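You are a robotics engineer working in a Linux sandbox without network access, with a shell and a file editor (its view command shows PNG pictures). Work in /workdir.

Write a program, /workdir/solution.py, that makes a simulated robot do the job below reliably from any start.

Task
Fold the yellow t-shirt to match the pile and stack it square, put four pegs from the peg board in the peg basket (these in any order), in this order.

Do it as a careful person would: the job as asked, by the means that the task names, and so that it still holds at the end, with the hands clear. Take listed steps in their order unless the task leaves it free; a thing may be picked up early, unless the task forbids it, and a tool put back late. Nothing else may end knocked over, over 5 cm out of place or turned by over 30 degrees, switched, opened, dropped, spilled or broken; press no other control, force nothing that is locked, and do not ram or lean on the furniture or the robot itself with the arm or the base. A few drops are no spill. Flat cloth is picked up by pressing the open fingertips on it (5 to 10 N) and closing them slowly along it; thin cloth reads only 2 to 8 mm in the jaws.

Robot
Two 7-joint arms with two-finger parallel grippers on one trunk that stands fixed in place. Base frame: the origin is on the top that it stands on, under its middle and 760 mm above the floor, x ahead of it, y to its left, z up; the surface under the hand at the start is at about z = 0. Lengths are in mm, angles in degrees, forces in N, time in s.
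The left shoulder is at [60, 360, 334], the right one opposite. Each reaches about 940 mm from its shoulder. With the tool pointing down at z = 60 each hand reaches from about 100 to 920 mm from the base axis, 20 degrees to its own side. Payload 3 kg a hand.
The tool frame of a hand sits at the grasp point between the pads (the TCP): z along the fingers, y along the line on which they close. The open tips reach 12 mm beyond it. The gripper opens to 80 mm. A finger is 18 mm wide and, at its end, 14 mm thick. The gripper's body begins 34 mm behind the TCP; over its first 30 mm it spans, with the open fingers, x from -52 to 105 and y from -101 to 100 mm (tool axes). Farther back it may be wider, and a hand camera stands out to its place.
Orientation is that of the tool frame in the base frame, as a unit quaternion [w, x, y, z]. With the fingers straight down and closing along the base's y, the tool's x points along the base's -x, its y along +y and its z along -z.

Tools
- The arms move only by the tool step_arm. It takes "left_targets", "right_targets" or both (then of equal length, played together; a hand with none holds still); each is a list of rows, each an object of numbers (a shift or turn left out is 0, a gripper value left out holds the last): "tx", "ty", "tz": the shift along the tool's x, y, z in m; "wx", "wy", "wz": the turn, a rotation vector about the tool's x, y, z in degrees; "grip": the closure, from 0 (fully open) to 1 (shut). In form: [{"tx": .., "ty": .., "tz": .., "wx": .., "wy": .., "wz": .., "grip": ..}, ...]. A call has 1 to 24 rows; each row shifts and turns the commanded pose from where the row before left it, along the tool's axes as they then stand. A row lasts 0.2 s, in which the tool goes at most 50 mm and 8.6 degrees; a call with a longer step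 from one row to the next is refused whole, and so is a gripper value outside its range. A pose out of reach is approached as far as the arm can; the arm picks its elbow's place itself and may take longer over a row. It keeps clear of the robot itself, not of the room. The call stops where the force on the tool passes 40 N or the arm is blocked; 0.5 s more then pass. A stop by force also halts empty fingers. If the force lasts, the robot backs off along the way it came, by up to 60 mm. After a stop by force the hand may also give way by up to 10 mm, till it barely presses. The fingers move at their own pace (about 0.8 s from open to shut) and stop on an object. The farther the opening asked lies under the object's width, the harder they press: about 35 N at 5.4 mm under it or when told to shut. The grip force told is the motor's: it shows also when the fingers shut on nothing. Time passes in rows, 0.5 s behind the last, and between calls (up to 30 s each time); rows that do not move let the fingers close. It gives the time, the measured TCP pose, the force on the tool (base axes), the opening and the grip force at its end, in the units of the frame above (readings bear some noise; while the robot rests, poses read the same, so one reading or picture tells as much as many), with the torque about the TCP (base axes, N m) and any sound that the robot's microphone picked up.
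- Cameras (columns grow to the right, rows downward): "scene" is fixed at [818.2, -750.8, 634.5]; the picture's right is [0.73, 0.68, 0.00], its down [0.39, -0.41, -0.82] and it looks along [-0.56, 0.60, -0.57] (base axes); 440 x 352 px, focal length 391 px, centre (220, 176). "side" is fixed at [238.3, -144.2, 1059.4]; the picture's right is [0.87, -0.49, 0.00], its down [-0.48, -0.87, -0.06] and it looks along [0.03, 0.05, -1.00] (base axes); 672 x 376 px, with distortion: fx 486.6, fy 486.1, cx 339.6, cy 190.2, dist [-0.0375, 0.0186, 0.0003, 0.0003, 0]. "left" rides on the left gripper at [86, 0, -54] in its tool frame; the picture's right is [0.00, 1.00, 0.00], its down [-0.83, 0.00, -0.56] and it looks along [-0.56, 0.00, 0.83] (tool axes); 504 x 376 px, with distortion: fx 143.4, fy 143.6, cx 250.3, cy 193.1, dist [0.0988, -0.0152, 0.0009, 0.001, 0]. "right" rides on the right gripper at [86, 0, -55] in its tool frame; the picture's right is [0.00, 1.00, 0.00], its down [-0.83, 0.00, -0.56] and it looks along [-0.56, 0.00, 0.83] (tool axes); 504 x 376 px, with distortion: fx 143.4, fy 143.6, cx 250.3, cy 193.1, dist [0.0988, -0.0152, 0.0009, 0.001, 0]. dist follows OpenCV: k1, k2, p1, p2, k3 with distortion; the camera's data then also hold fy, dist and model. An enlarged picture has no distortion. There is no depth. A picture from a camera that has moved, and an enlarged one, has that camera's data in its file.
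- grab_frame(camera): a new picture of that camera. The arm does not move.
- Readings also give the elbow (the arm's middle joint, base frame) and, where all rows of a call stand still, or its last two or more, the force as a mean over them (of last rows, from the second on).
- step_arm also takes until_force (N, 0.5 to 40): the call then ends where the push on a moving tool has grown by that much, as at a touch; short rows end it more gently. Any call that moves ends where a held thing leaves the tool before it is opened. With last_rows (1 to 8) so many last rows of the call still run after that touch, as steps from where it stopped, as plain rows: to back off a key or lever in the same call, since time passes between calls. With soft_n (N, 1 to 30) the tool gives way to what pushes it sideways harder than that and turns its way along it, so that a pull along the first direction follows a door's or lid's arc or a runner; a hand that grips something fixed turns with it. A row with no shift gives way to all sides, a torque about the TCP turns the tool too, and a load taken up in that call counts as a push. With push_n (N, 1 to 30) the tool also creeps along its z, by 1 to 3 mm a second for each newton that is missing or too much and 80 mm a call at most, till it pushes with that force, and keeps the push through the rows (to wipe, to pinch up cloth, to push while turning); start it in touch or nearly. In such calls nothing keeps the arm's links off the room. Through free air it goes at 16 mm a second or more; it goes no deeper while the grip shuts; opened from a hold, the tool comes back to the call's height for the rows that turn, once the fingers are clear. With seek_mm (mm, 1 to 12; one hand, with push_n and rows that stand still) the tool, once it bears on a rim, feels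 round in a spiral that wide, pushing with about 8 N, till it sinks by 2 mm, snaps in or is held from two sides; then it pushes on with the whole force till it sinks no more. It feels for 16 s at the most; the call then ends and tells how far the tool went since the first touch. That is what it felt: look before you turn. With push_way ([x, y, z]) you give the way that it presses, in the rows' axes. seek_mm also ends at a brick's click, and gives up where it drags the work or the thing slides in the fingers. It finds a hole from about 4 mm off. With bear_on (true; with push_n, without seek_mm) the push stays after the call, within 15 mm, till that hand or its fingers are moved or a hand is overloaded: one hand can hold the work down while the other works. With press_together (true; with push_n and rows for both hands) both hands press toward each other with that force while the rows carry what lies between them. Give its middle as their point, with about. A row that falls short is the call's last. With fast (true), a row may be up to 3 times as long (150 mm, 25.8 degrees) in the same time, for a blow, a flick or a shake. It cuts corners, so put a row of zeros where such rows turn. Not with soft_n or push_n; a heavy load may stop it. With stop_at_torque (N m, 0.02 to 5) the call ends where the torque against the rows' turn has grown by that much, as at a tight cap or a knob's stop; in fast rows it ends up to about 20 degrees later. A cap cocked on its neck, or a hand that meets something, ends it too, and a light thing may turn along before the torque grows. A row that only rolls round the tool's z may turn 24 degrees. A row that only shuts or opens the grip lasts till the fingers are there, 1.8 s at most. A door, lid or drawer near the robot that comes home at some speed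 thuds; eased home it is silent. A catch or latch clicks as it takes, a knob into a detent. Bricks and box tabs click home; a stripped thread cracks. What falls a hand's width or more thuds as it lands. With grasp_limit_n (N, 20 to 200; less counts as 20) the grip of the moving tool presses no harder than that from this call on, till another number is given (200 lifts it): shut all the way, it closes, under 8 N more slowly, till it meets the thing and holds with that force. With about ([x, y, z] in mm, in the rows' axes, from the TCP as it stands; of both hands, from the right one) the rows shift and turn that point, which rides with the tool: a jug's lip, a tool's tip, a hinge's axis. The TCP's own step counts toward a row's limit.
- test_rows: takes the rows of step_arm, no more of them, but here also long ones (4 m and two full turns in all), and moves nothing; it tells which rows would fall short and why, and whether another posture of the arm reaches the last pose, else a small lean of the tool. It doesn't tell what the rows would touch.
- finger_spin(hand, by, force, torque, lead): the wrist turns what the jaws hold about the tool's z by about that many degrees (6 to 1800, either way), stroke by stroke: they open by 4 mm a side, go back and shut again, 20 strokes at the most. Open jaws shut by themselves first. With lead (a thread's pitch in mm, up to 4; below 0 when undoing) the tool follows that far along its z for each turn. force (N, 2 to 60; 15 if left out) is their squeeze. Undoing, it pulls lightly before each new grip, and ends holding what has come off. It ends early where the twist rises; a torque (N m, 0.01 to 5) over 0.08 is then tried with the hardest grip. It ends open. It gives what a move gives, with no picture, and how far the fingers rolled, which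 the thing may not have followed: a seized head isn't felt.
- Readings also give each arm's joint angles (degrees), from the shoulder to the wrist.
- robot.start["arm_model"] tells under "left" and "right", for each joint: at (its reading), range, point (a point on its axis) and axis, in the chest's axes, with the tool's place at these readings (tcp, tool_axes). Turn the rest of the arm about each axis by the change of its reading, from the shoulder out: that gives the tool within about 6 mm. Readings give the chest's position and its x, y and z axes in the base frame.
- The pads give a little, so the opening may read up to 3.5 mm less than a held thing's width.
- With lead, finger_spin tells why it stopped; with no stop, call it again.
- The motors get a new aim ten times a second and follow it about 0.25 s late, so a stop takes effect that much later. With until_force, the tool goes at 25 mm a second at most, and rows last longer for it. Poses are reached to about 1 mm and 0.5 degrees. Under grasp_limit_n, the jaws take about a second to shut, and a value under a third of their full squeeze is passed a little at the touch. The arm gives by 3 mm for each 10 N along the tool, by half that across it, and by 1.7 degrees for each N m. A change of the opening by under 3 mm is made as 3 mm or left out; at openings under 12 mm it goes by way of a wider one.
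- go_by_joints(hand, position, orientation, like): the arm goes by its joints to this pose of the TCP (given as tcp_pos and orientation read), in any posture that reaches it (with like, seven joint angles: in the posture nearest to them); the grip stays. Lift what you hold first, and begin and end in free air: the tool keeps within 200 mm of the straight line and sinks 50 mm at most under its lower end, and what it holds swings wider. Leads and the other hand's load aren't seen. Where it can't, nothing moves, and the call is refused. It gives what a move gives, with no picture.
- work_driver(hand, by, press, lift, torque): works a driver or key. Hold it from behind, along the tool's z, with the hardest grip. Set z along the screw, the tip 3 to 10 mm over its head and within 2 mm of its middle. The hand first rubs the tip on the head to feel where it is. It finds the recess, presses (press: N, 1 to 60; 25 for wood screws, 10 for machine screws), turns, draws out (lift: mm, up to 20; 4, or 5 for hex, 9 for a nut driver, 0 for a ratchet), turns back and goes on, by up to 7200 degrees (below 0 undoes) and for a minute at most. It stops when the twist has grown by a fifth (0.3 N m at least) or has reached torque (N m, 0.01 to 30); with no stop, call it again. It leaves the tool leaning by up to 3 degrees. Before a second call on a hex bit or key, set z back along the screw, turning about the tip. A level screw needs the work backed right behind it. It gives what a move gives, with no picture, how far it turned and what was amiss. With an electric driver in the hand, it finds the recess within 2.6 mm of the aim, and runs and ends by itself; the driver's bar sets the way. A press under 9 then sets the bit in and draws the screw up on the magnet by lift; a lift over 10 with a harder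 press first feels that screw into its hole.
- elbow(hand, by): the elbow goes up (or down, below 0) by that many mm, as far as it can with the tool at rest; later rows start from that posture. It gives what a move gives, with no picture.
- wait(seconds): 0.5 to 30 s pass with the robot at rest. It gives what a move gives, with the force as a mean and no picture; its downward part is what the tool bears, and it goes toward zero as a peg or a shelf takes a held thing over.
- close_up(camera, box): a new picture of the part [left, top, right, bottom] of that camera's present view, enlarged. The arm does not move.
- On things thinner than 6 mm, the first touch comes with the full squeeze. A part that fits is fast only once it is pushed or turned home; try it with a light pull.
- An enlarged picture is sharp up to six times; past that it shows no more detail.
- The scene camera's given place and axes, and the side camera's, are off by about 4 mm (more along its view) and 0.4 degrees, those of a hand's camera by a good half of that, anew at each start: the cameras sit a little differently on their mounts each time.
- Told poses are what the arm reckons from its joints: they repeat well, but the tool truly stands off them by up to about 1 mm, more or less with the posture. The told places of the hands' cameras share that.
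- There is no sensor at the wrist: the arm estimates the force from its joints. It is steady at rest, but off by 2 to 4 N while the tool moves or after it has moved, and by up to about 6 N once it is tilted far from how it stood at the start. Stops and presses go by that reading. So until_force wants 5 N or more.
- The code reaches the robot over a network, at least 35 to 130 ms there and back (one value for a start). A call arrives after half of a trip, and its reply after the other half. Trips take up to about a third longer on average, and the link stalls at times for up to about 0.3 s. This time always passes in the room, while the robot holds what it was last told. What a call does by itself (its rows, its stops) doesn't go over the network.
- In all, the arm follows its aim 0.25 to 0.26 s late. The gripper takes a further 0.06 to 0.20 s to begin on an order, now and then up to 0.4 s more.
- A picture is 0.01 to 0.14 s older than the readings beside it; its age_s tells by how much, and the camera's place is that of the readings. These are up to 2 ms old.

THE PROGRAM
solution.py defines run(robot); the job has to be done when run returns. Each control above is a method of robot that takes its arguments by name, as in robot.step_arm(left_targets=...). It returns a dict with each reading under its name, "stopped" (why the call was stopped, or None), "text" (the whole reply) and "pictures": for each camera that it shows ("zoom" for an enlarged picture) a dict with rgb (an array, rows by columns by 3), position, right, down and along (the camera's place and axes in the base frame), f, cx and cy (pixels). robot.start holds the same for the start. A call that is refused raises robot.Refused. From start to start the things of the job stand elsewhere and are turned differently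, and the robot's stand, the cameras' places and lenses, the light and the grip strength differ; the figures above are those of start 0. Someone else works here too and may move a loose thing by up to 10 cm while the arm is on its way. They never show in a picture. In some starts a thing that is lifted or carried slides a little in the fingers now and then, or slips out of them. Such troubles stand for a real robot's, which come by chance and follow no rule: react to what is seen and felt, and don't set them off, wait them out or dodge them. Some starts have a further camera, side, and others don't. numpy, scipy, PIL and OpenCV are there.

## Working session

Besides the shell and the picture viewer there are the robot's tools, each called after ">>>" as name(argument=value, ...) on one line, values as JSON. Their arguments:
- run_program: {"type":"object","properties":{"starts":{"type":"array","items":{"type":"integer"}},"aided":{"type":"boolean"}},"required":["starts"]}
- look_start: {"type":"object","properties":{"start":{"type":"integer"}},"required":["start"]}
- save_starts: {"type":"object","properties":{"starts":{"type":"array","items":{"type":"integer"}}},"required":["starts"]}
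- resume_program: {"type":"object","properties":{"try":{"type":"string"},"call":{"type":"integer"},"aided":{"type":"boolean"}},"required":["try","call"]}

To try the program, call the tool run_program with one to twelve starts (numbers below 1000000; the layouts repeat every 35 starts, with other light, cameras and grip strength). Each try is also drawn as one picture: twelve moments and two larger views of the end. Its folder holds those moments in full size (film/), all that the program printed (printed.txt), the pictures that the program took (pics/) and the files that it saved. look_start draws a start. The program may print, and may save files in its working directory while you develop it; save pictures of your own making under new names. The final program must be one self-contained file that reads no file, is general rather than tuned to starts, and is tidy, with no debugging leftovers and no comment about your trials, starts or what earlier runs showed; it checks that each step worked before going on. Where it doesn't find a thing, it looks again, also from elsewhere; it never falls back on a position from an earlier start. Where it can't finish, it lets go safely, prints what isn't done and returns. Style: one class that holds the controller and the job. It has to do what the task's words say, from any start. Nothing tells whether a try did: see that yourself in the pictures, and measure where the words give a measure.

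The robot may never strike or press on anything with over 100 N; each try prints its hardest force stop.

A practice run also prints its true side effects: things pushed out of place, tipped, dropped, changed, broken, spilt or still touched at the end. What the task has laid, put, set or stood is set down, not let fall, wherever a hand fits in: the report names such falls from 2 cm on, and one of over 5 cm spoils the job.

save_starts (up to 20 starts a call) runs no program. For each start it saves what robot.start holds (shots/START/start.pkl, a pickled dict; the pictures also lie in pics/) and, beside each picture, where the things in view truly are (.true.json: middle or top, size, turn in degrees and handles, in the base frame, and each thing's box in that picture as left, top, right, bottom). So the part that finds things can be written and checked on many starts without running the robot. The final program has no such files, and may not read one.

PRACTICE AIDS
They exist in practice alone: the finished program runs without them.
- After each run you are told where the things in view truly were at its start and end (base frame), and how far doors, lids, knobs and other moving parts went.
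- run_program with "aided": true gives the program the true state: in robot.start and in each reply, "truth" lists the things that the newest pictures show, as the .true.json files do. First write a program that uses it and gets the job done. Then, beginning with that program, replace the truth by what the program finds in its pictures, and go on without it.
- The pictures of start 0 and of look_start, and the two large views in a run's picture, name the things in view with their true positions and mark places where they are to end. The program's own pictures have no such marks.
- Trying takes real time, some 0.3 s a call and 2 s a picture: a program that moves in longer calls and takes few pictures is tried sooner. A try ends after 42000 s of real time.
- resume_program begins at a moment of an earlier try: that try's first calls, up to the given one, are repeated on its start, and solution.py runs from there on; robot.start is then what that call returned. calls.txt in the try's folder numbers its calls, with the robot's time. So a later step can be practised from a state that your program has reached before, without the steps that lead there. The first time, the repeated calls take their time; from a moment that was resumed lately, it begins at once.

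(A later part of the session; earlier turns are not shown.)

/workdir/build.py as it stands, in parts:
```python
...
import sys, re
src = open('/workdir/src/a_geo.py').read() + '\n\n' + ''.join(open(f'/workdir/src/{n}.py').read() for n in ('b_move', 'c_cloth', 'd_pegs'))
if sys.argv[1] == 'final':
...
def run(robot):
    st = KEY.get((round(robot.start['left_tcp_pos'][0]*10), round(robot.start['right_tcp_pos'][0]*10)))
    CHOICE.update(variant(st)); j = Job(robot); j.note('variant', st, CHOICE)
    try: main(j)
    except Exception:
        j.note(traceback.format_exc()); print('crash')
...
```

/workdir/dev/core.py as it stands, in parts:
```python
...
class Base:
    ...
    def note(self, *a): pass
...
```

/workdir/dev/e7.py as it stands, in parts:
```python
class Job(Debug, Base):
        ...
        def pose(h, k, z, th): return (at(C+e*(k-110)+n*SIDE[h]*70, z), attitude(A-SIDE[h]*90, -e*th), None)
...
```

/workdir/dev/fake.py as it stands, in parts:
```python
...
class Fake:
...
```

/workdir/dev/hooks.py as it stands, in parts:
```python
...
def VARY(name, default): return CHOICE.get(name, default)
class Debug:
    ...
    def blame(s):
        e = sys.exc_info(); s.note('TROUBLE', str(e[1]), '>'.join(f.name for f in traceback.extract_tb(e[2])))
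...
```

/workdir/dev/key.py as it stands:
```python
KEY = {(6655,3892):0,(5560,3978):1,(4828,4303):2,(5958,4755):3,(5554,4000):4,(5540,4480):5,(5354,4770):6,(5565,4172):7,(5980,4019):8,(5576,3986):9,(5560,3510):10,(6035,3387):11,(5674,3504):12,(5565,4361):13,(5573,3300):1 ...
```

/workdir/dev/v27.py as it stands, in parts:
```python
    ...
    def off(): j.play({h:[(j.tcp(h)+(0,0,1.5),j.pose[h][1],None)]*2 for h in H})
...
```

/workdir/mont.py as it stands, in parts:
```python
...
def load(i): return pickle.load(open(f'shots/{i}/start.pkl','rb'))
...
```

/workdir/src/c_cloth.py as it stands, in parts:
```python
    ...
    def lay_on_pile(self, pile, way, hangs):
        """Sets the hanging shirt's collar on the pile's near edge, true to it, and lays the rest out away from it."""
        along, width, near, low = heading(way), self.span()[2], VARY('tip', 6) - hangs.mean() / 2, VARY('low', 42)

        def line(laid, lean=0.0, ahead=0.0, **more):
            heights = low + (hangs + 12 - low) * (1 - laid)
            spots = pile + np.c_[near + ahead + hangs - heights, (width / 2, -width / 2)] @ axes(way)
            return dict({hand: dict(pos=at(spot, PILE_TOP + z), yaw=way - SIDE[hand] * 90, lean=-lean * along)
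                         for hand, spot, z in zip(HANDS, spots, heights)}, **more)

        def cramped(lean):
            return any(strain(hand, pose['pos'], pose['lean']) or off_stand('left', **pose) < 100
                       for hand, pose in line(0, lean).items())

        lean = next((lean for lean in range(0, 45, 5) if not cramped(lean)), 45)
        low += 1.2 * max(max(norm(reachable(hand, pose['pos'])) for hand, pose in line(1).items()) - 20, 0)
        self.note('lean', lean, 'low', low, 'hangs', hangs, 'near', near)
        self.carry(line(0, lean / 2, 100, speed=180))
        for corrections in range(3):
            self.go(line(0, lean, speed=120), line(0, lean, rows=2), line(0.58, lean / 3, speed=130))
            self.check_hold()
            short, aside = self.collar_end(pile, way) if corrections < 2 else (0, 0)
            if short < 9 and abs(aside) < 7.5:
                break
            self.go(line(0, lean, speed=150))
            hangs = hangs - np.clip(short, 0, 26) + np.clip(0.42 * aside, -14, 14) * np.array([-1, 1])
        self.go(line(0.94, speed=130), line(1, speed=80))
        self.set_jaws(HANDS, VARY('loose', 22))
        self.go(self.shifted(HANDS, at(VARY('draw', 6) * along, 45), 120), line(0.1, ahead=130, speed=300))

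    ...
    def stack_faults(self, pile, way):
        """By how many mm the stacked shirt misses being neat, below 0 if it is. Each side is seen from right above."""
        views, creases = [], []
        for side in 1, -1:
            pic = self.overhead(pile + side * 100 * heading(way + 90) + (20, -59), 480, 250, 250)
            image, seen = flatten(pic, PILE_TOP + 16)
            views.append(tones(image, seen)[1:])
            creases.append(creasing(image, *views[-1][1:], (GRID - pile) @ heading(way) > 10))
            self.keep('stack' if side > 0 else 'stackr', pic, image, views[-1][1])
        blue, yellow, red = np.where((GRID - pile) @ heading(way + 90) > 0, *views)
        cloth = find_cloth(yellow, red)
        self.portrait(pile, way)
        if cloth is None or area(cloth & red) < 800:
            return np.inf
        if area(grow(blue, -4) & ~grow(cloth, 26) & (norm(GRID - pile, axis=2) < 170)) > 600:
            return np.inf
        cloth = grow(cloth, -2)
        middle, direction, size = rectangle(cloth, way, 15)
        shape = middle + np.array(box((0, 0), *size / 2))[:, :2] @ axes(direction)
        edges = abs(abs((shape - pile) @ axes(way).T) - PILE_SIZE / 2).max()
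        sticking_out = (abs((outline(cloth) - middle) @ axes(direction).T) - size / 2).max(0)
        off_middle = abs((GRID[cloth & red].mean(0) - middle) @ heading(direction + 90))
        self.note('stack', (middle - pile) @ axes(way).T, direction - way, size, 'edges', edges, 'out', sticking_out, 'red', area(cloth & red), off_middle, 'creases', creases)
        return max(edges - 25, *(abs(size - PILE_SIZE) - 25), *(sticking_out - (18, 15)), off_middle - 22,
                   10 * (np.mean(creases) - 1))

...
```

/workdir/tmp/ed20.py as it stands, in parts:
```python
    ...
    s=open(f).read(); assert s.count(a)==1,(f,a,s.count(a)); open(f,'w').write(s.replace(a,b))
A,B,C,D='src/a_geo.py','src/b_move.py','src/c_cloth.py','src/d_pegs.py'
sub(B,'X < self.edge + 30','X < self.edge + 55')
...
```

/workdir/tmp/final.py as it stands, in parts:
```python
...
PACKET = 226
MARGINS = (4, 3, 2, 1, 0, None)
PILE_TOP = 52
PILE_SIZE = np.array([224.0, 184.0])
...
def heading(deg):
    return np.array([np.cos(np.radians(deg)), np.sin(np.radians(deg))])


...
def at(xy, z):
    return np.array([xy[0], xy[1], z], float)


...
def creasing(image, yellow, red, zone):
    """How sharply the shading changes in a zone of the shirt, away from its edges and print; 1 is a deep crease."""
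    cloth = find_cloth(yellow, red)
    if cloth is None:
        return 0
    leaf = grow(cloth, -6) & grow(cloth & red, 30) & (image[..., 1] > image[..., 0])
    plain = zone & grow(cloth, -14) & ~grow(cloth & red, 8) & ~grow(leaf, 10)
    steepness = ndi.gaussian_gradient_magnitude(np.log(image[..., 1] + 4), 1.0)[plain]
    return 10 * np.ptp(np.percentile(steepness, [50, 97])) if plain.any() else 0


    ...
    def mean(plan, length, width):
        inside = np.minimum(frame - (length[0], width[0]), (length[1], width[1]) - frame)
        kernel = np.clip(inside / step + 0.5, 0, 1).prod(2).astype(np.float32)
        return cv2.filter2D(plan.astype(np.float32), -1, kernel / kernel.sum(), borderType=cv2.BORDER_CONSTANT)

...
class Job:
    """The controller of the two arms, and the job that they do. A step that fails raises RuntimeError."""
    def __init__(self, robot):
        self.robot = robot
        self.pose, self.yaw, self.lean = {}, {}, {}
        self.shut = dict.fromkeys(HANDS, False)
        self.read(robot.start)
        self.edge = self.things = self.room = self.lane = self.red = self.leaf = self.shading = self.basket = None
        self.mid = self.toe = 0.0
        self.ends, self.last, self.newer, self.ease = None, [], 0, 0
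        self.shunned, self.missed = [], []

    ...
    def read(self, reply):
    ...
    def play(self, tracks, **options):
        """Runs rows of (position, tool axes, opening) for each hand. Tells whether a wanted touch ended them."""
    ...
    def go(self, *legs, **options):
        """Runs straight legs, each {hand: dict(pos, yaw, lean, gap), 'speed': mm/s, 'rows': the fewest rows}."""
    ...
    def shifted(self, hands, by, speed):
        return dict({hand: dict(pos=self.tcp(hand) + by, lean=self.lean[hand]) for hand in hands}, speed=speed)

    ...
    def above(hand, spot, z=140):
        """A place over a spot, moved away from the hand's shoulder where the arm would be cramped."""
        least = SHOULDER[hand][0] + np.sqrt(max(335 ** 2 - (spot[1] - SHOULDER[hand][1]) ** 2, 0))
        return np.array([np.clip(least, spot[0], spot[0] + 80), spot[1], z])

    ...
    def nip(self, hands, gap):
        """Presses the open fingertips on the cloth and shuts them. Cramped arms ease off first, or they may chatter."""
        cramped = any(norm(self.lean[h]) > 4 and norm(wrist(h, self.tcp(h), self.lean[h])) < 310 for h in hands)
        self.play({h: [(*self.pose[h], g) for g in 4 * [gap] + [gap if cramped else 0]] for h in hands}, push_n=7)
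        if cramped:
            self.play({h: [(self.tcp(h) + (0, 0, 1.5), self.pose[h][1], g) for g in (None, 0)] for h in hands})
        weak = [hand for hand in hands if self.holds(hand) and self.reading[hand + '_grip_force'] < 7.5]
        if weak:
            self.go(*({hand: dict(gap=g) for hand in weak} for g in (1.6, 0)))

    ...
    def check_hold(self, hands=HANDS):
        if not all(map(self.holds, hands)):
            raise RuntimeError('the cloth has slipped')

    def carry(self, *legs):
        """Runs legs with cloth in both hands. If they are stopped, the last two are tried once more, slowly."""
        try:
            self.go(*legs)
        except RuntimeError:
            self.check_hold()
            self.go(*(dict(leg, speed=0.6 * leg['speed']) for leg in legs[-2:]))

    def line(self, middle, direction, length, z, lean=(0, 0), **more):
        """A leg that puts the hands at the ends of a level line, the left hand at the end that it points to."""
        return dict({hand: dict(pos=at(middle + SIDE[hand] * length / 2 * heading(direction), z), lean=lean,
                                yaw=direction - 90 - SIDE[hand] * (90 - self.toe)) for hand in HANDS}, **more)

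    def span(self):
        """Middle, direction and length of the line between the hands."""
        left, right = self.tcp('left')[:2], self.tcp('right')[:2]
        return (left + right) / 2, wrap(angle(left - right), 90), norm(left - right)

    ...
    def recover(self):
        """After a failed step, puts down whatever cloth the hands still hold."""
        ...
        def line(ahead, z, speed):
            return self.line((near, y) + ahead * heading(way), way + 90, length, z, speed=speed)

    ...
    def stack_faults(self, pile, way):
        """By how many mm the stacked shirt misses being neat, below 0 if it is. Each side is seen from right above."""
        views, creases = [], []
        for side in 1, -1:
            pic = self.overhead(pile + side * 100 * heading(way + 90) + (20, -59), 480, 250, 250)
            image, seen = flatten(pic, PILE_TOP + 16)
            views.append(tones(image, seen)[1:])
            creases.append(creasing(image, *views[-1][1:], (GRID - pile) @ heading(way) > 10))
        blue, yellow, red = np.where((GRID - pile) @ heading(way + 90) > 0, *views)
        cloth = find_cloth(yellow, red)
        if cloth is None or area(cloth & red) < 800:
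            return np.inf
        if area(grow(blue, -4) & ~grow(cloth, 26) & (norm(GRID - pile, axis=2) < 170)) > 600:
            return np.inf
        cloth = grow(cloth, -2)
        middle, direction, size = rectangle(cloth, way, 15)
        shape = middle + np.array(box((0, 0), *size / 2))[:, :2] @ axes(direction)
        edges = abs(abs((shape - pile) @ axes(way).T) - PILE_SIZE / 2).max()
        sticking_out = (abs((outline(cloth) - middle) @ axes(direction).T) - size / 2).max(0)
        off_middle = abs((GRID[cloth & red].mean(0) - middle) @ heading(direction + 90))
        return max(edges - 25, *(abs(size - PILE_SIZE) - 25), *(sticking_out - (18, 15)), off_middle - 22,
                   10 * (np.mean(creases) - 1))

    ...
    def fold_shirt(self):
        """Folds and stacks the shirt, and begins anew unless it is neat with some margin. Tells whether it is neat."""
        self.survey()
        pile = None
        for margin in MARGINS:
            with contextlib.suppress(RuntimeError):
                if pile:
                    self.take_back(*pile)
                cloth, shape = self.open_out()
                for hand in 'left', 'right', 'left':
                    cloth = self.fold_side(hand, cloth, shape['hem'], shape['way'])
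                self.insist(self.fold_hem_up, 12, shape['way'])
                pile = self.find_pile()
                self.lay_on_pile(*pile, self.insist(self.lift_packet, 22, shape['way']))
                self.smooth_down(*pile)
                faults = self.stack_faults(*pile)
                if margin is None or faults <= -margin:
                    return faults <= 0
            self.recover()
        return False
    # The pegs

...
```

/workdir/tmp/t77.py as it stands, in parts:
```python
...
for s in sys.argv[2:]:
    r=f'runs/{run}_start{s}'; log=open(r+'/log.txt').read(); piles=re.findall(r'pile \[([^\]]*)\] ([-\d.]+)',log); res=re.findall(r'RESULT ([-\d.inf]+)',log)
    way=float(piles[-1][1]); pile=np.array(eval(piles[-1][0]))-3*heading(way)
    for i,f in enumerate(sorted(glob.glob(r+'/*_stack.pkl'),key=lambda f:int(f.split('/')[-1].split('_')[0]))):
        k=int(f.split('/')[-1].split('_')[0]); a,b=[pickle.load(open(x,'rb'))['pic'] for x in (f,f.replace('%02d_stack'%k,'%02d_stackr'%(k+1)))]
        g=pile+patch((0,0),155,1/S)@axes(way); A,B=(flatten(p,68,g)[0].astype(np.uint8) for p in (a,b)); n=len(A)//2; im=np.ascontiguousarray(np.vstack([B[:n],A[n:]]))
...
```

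```bash
cd /workdir; python3 - <<'E'
def sub(f, a, b):
    s = open(f).read(); assert s.count(a) == 1, (f, a, s.count(a)); open(f, 'w').write(s.replace(a, b))
c, b, a = 'src/c_cloth.py', 'src/b_move.py', 'src/a_geo.py'
sub(c, '''"""Presses the open fingertips on the cloth and shuts them. Cramped arms ease off first, or they may chatter."""''',
       '''"""Presses the open fingertips on the cloth and shuts them. Cramped arms are stiff: they press less and ease off."""'''.replace('Cramped arms are stiff: they press less and ease off.', 'Cramped arms, being stiff, press less.'))
sub(c, '''        self.play({h: [(*self.pose[h], g) for g in 4 * [gap] + [gap if cramped else 0]] for h in hands}, push_n=7)
''', '''        last, push = (gap, 5) if cramped else (0, 7)
        self.play({h: [(*self.pose[h], g) for g in 4 * [gap] + [last]] for h in hands}, push_n=push)
''')
sub(c, '''        """Runs legs with cloth in both hands. If they are stopped, the last two are tried once more, slowly."""
        try:
            self.go(*legs)
        except RuntimeError:
            self.blame()
            self.check_hold()
            self.go(*(dict(leg, speed=0.6 * leg['speed']) for leg in legs[-2:]))
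''', '''        """Runs legs with cloth in both hands. After a stop, the hands regain their distance and go on slowly."""
        length = self.span()[2]
        try:
            self.go(*legs)
        except RuntimeError:
            self.blame()
            self.check_hold()
            _, direction, left = self.span()
            self.go(self.shifted(['right'], at(min(left - length, 0) * heading(direction), 0), 40),
                    *(dict(leg, speed=0.45 * leg['speed']) for leg in legs[-2:]))
'''.replace('direction, left =', 'direction, now =').replace('min(left - length', 'min(now - length'))
sub(c, '''        along, width, near, low = heading(way), self.span()[2], VARY('tip', 6) - hangs.mean() / 2, VARY('low', 42)
''', '''        along, width, near, low = heading(way), self.span()[2], -PILE_SIZE[0] / 2, VARY('low', 42)
        pile = pile - self.drift * along
''')
sub(c, '''        self.note('stack', (middle''', '''        self.drift = np.clip(self.drift + 0.6 * (middle - pile) @ heading(way), -12, 12)
        self.note('stack', (middle''')
sub(c, '''"""By how many mm the stacked shirt misses being neat, below 0 if it is. Each side is seen from right above."""''',
       '''"""By how many mm the stacked shirt misses being neat, below 0 if it is. Also notes how far it has drifted."""''')
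sub(c, "10 * (np.mean(creases) - 1))", "20 * (np.mean(creases) - 1.2))")
sub(a, 'of the shirt, away from its edges and print; 1 is a deep crease."""', 'of the shirt, away from edges and print; over 1.2 is creased."""')
sub(c, '''        pile = None
        for margin in VARY('margins', MARGINS):
            with contextlib.suppress(RuntimeError):
                if pile:
''', '''        pile, margins = None, iter(MARGINS)
        for _ in range(10):
            faults = np.inf
            with contextlib.suppress(RuntimeError):
                if pile:
''')
sub(c, '''                if margin is None or faults <= -margin:
                    return faults <= 0
            self.recover()
        return False
''', '''                if faults <= -next(margins, -np.inf):
                    break
            self.recover()
        return faults <= 0
''')
sub(a, 'MARGINS = (4, 3, 2, 1, 0, None)', 'MARGINS = (3, 2, 1, 0, 0, -2)')
sub(b, 'self.mid = self.toe = 0.0', 'self.mid = self.toe = self.drift = 0.0')
E
python3 build.py final tmp/final.py; awk 'length>120' tmp/final.py; diff src_026/c_cloth.py src/c_cloth.py; sed -n '/def run(self)/,$p' src/d_pegs.py; cat dev/v24.py; cat tmp/dry12.py | head -40
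```

```text
1372 lines
9c9
<         """Presses the open fingertips on the cloth and shuts them. Cramped arms ease off first, or they may chatter."""
---
>         """Presses the open fingertips on the cloth and shuts them. Cramped arms, being stiff, press less."""
11c11,12
<         self.play({h: [(*self.pose[h], g) for g in 4 * [gap] + [gap if cramped else 0]] for h in hands}, push_n=7)
---
>         last, push = (gap, 5) if cramped else (0, 7)
>         self.play({h: [(*self.pose[h], g) for g in 4 * [gap] + [last]] for h in hands}, push_n=push)
72c73,74
<         """Runs legs with cloth in both hands. If they are stopped, the last two are tried once more, slowly."""
---
>         """Runs legs with cloth in both hands. After a stop, the hands regain their distance and go on slowly."""
>         length = self.span()[2]
78c80,82
<             self.go(*(dict(leg, speed=0.6 * leg['speed']) for leg in legs[-2:]))
---
>             _, direction, now = self.span()
>             self.go(self.shifted(['right'], at(min(now - length, 0) * heading(direction), 0), 40),
>                     *(dict(leg, speed=0.45 * leg['speed']) for leg in legs[-2:]))
483c487,488
<         along, width, near, low = heading(way), self.span()[2], VARY('tip', 6) - hangs.mean() / 2, VARY('low', 42)
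---
>         along, width, near, low = heading(way), self.span()[2], -PILE_SIZE[0] / 2, VARY('low', 42)
>         pile = pile - self.drift * along
520c525
<         """By how many mm the stacked shirt misses being neat, below 0 if it is. Each side is seen from right above."""
---
>         """By how many mm the stacked shirt misses being neat, below 0 if it is. Also notes how far it has drifted."""
540a546
>         self.drift = np.clip(self.drift + 0.6 * (middle - pile) @ heading(way), -12, 12)
543c549
<                    10 * (np.mean(creases) - 1))
---
>                    20 * (np.mean(creases) - 1.2))
574,575c580,582
<         pile = None
<         for margin in VARY('margins', MARGINS):
---
>         pile, margins = None, iter(MARGINS)
>         for _ in range(10):
>             faults = np.inf
588,589c595,596
<                 if margin is None or faults <= -margin:
<                     return faults <= 0
---
>                 if faults <= -next(margins, -np.inf):
>                     break
591c598
<         return False
---
>         return faults <= 0
    def run(self):
        """Does the two steps in their order and leaves the hands clear; prints what is not done."""
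        try:
            if not self.fold_shirt():
                print('Not done: the shirt does not lie neatly on the pile.')
        except RuntimeError as trouble:
            print(f'Not done: the shirt is not stacked ({trouble}).')
        try:
            count = self.basket_pegs() if self.edge else 0
            if count < 4:
                print(f'Not done: only {count} of the four pegs were set down in the basket.')
        except RuntimeError as trouble:
            print(f'Not done: the pegs are not all in the basket ({trouble}).')
        try:
            self.clear()
        except RuntimeError as trouble:
            print(f'Not done: the hands are not parked ({trouble}).')


def run(robot):
    Job(robot).run()
def variant(st): return {}
def main(j):
    def portrait(pile,way):
        j.note('TRUE', j.thing('yellow'), j.thing('folded blue'))
        if not DRY: j.keep('oblique', j.photo('left', [at(pile+[x, y], z) for x in (-130, 130) for y in (-130, 130) for z in (0, 90)]))
    j.portrait=portrait
    j.run()
import sys,os,pickle,glob,json,numpy as np,cv2
sys.path[:0]=['/workdir','/workdir/dev']; os.chdir('/workdir/tmp/dry')
from fake import Fake; import solution as S; from solution import *
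S.DRY=True
run='/workdir/runs/021_start31/'
L=lambda p:pickle.load(open(p,'rb'))
d=L(run+'01_survey.pkl'); pg=L(sorted(glob.glob(run+'*_pegs.pkl'))[0]); cl=L(sorted(glob.glob(run+'*_close.pkl'))[0])
def pics(s,c):
    z=s.r[c+'_tcp_pos'][2]; e=d if z>500 else pg if z>200 else cl; return e['pic'],e['truth']
r=Fake(31,pics); j=Job(r); j.keep=lambda *a,**k:None; S.CHOICE['st']=30
k=[0]; f=j.locate_basket
def lb(n):
    k[0]+=1
    if k[0]>4: raise SystemExit
    return f(n)
j.locate_basket=lb
j.survey(); j.basket_pegs()
```

```bash
cd /workdir; cat > dev/v29.py <<'E'
def variant(st): return {}
def main(j):
    j.portrait=lambda *a: None; j.zoom=lambda *a: None
    j.run()
E
python3 build.py dev dev/v29.py; rm -f tmp/dry/log.txt; timeout 500 python3 tmp/dry10.py 2>&1 | tail -8; grep -c . tmp/dry/log.txt; grep -E "TROUBLE|Traceback|RESULT|lean |stack " tmp/dry/log.txt | cut -c1-200 | head; cat tmp/dry10.py | cut -c1-220; rm -rf src_029; cp -r src src_029
```

```text
1510 lines
spread 25.000000000000004
turn 42.699999999999996 [array([530.08929269,  35.00001688]), array([249.91073305,  34.9999731 ])]
lay 62.599999999999994 [array([237.35240076, 143.78185875]), array([ 186.64749197, -143.78179387])]
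lay2 81.89999999999999 [array([237.35245915, 143.7818298 ]), array([ 186.64748772, -143.78178254])]
JOINTS fold_side>look>overhead>clear>repose>go_by_joints left [340. -75. 560.] [ 61.   5.  -0.  77.  -8. 111. -31.] 0
flips 123.74999999999996
stack 185.35
back 186.4
519
    lean 45 low 42.0 hangs [252.1, 250.9] near -112.0
    lean 40 low 42.0 hangs [254.3, 254.0] near -112.0
    lean 30 low 42.0 hangs [254.2, 254.0] near -112.0
    lean 45 low 42.0 hangs [250.9, 252.1] near -112.0
    lean 20 low 42.0 hangs [254.3, 254.0] near -112.0
import sys,os,pickle,glob,json,numpy as np,cv2
sys.path[:0]=['/workdir','/workdir/dev']; os.chdir('/workdir/tmp/dry')
from fake import Fake; import solution as S; from solution import *
S.DRY=True
def poly(P):
    m=np.zeros(GRID.shape[:2],np.uint8); cv2.fillPoly(m,[np.round((np.array(P)-ORIGIN)/CELL).astype(np.int32)],1); return m>0
half=[(0,155),(260,155),(237,181),(310,236),(390,130),(420,55)]
for run,pile in (('008_start9',((320,387),-17)),('008_start1',((347,385),-9)),('008_start26',((395,399),-24)),('008_start4',((369,343),31)),('009_start19',((378,377),17))):
    st=int(run[9:]); d=pickle.load(open(f'/workdir/runs/{run}/01_survey.pkl','rb'))
    r=Fake(st,lambda s,c:(d['pic'],d['truth'])); j=Job(r); j.keep=lambda *a,**k:None; j.survey(); print('==',st,j.edge,j.lane)
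    m=j.look(); r.taut=440; j.shake(m,None,False); j.look(); r.taut=1e9; print('spread',r.r['time_s'])
    j.turn(np.array([340,j.mid+140]),np.array([350,j.mid-140])); j.look(); print('turn',r.r['time_s'],j.ends)
    j.lay_by_hem(j.ends[1],j.ends[0]); j.look(); print('lay',r.r['time_s'],j.ends)
    j.lay_by_hem(*j.ends); j.look(); print('lay2',r.r['time_s'],j.ends)
    e=j.ends
    way=angle(e[0]-e[1])-90; o=np.mean(e,0)-12*heading(way); m=poly([o+(v,u)@axes(way) for v,u in half]+[o+(v,-u)@axes(way) for v,u in half[::-1]])
    U=(GRID-o)@heading(way+90); V=(GRID-o)@heading(way); ms=[m&(U<93),m&(abs(U)<93),m&(abs(U)<93)&(V>180)]
    def look(z=0): j.overhead((360,j.mid),560,300,300); return ms.pop(0)
    j.look=look
    for h in HANDS: m=j.fold_side(h,m,o,way)
    print('flips',r.r['time_s']); j.fold_hem_up(m,way); j.overhead(pile[0],480,230,230); j.lay_on_pile(np.array(pile[0],float),pile[1],j.lift_packet(j.look(),way)); j.portrait=lambda *a:None; j.smooth_down(np.array(pile[
```

```bash
cd /workdir; cat > tmp/t83.py <<'E'
import sys,os,pickle,glob,re,numpy as np
sys.path[:0]=['/workdir/tmp','/workdir/dev']; os.chdir('/workdir/tmp/dry')
from fake import Fake; import final as S; from final import *
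for s in (112,115,122):
    r=f'/workdir/runs/026_start{s}'; piles=re.findall(r'pile \[([^\]]*)\] ([-\d.]+)',open(r+'/log.txt').read()); way=float(piles[-1][1]); pile=np.array(eval(piles[-1][0]))-3*heading(way)
    j=Job(Fake(9,None))
    for f in sorted(glob.glob(r+'/*_stack.pkl'),key=lambda f:int(f.split('/')[-1].split('_')[0])):
        k=int(f.split('/')[-1].split('_')[0]); P=[pickle.load(open(x,'rb'))['pic'] for x in (f,f.replace('%02d_stack'%k,'%02d_stackr'%(k+1)))]
        j.overhead=lambda *a:P.pop(0); j.drift=0; print(s,round(j.stack_faults(pile,way),1),round(j.drift,1),end=' | ')
    print()
j=Job(Fake(9,None)); j.go(j.line(np.array([500,30]),90,140,300)); j.check_hold=lambda:0
go=j.go; n=[0]
def bad(*l,**o):
    n[0]+=1
    if n[0]==1: go(j.shifted(['right'],(0,14,0),100)); raise RuntimeError('x')
    print([ {k:(v['pos'].round() if k!='speed' else v) for k,v in leg.items()} for leg in l]); return go(*l,**o)
j.go=bad; j.carry(j.line(np.array([450,300]),80,140,300,speed=180)); print(j.span())
j=Job(Fake(9,None)); seq=[1,None,-1.5,None,0.5,-0.3]; log=[]
for m in 'survey take_back fold_side insist smooth_down recover'.split(): setattr(j,m,lambda *a,m=m:log.append(m[:4]))
j.open_out=lambda:(0,dict(hem=0,way=0)); j.find_pile=lambda:(1,2)
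def lay(*a):
    if seq[0] is None: seq.pop(0); raise RuntimeError
j.lay_on_pile=lay; j.stack_faults=lambda *a:seq.pop(0); print(j.fold_shirt(),seq,log.count('take'))
E
python3 tmp/t83.py; python3 build.py dev dev/v29.py
```

```text
112 -4.6 -2.1 | 112 5.4 -5.7 | 112 11.7 -8.8 | 112 4.1 -7.9 | 
115 -2.7 9.7 | 115 2.1 4.2 | 115 3.0 7.8 | 115 0.9 4.7 | 115 -5.2 6.3 | 
122 -5.0 2.5 | 122 1.2 5.8 | 122 3.9 2.4 | 122 -4.9 4.6 | 122 -0.2 8.8 | 
[{'right': array([500., -40., 300.]), 'speed': 40}, {'left': array([462., 369., 300.]), 'right': array([438., 231., 300.]), 'speed': 81.0}]
(array([449.99996652, 299.9999984 ]), 80.00007558870345, np.float64(140.00002909370195))
True [] 5
1510 lines
```

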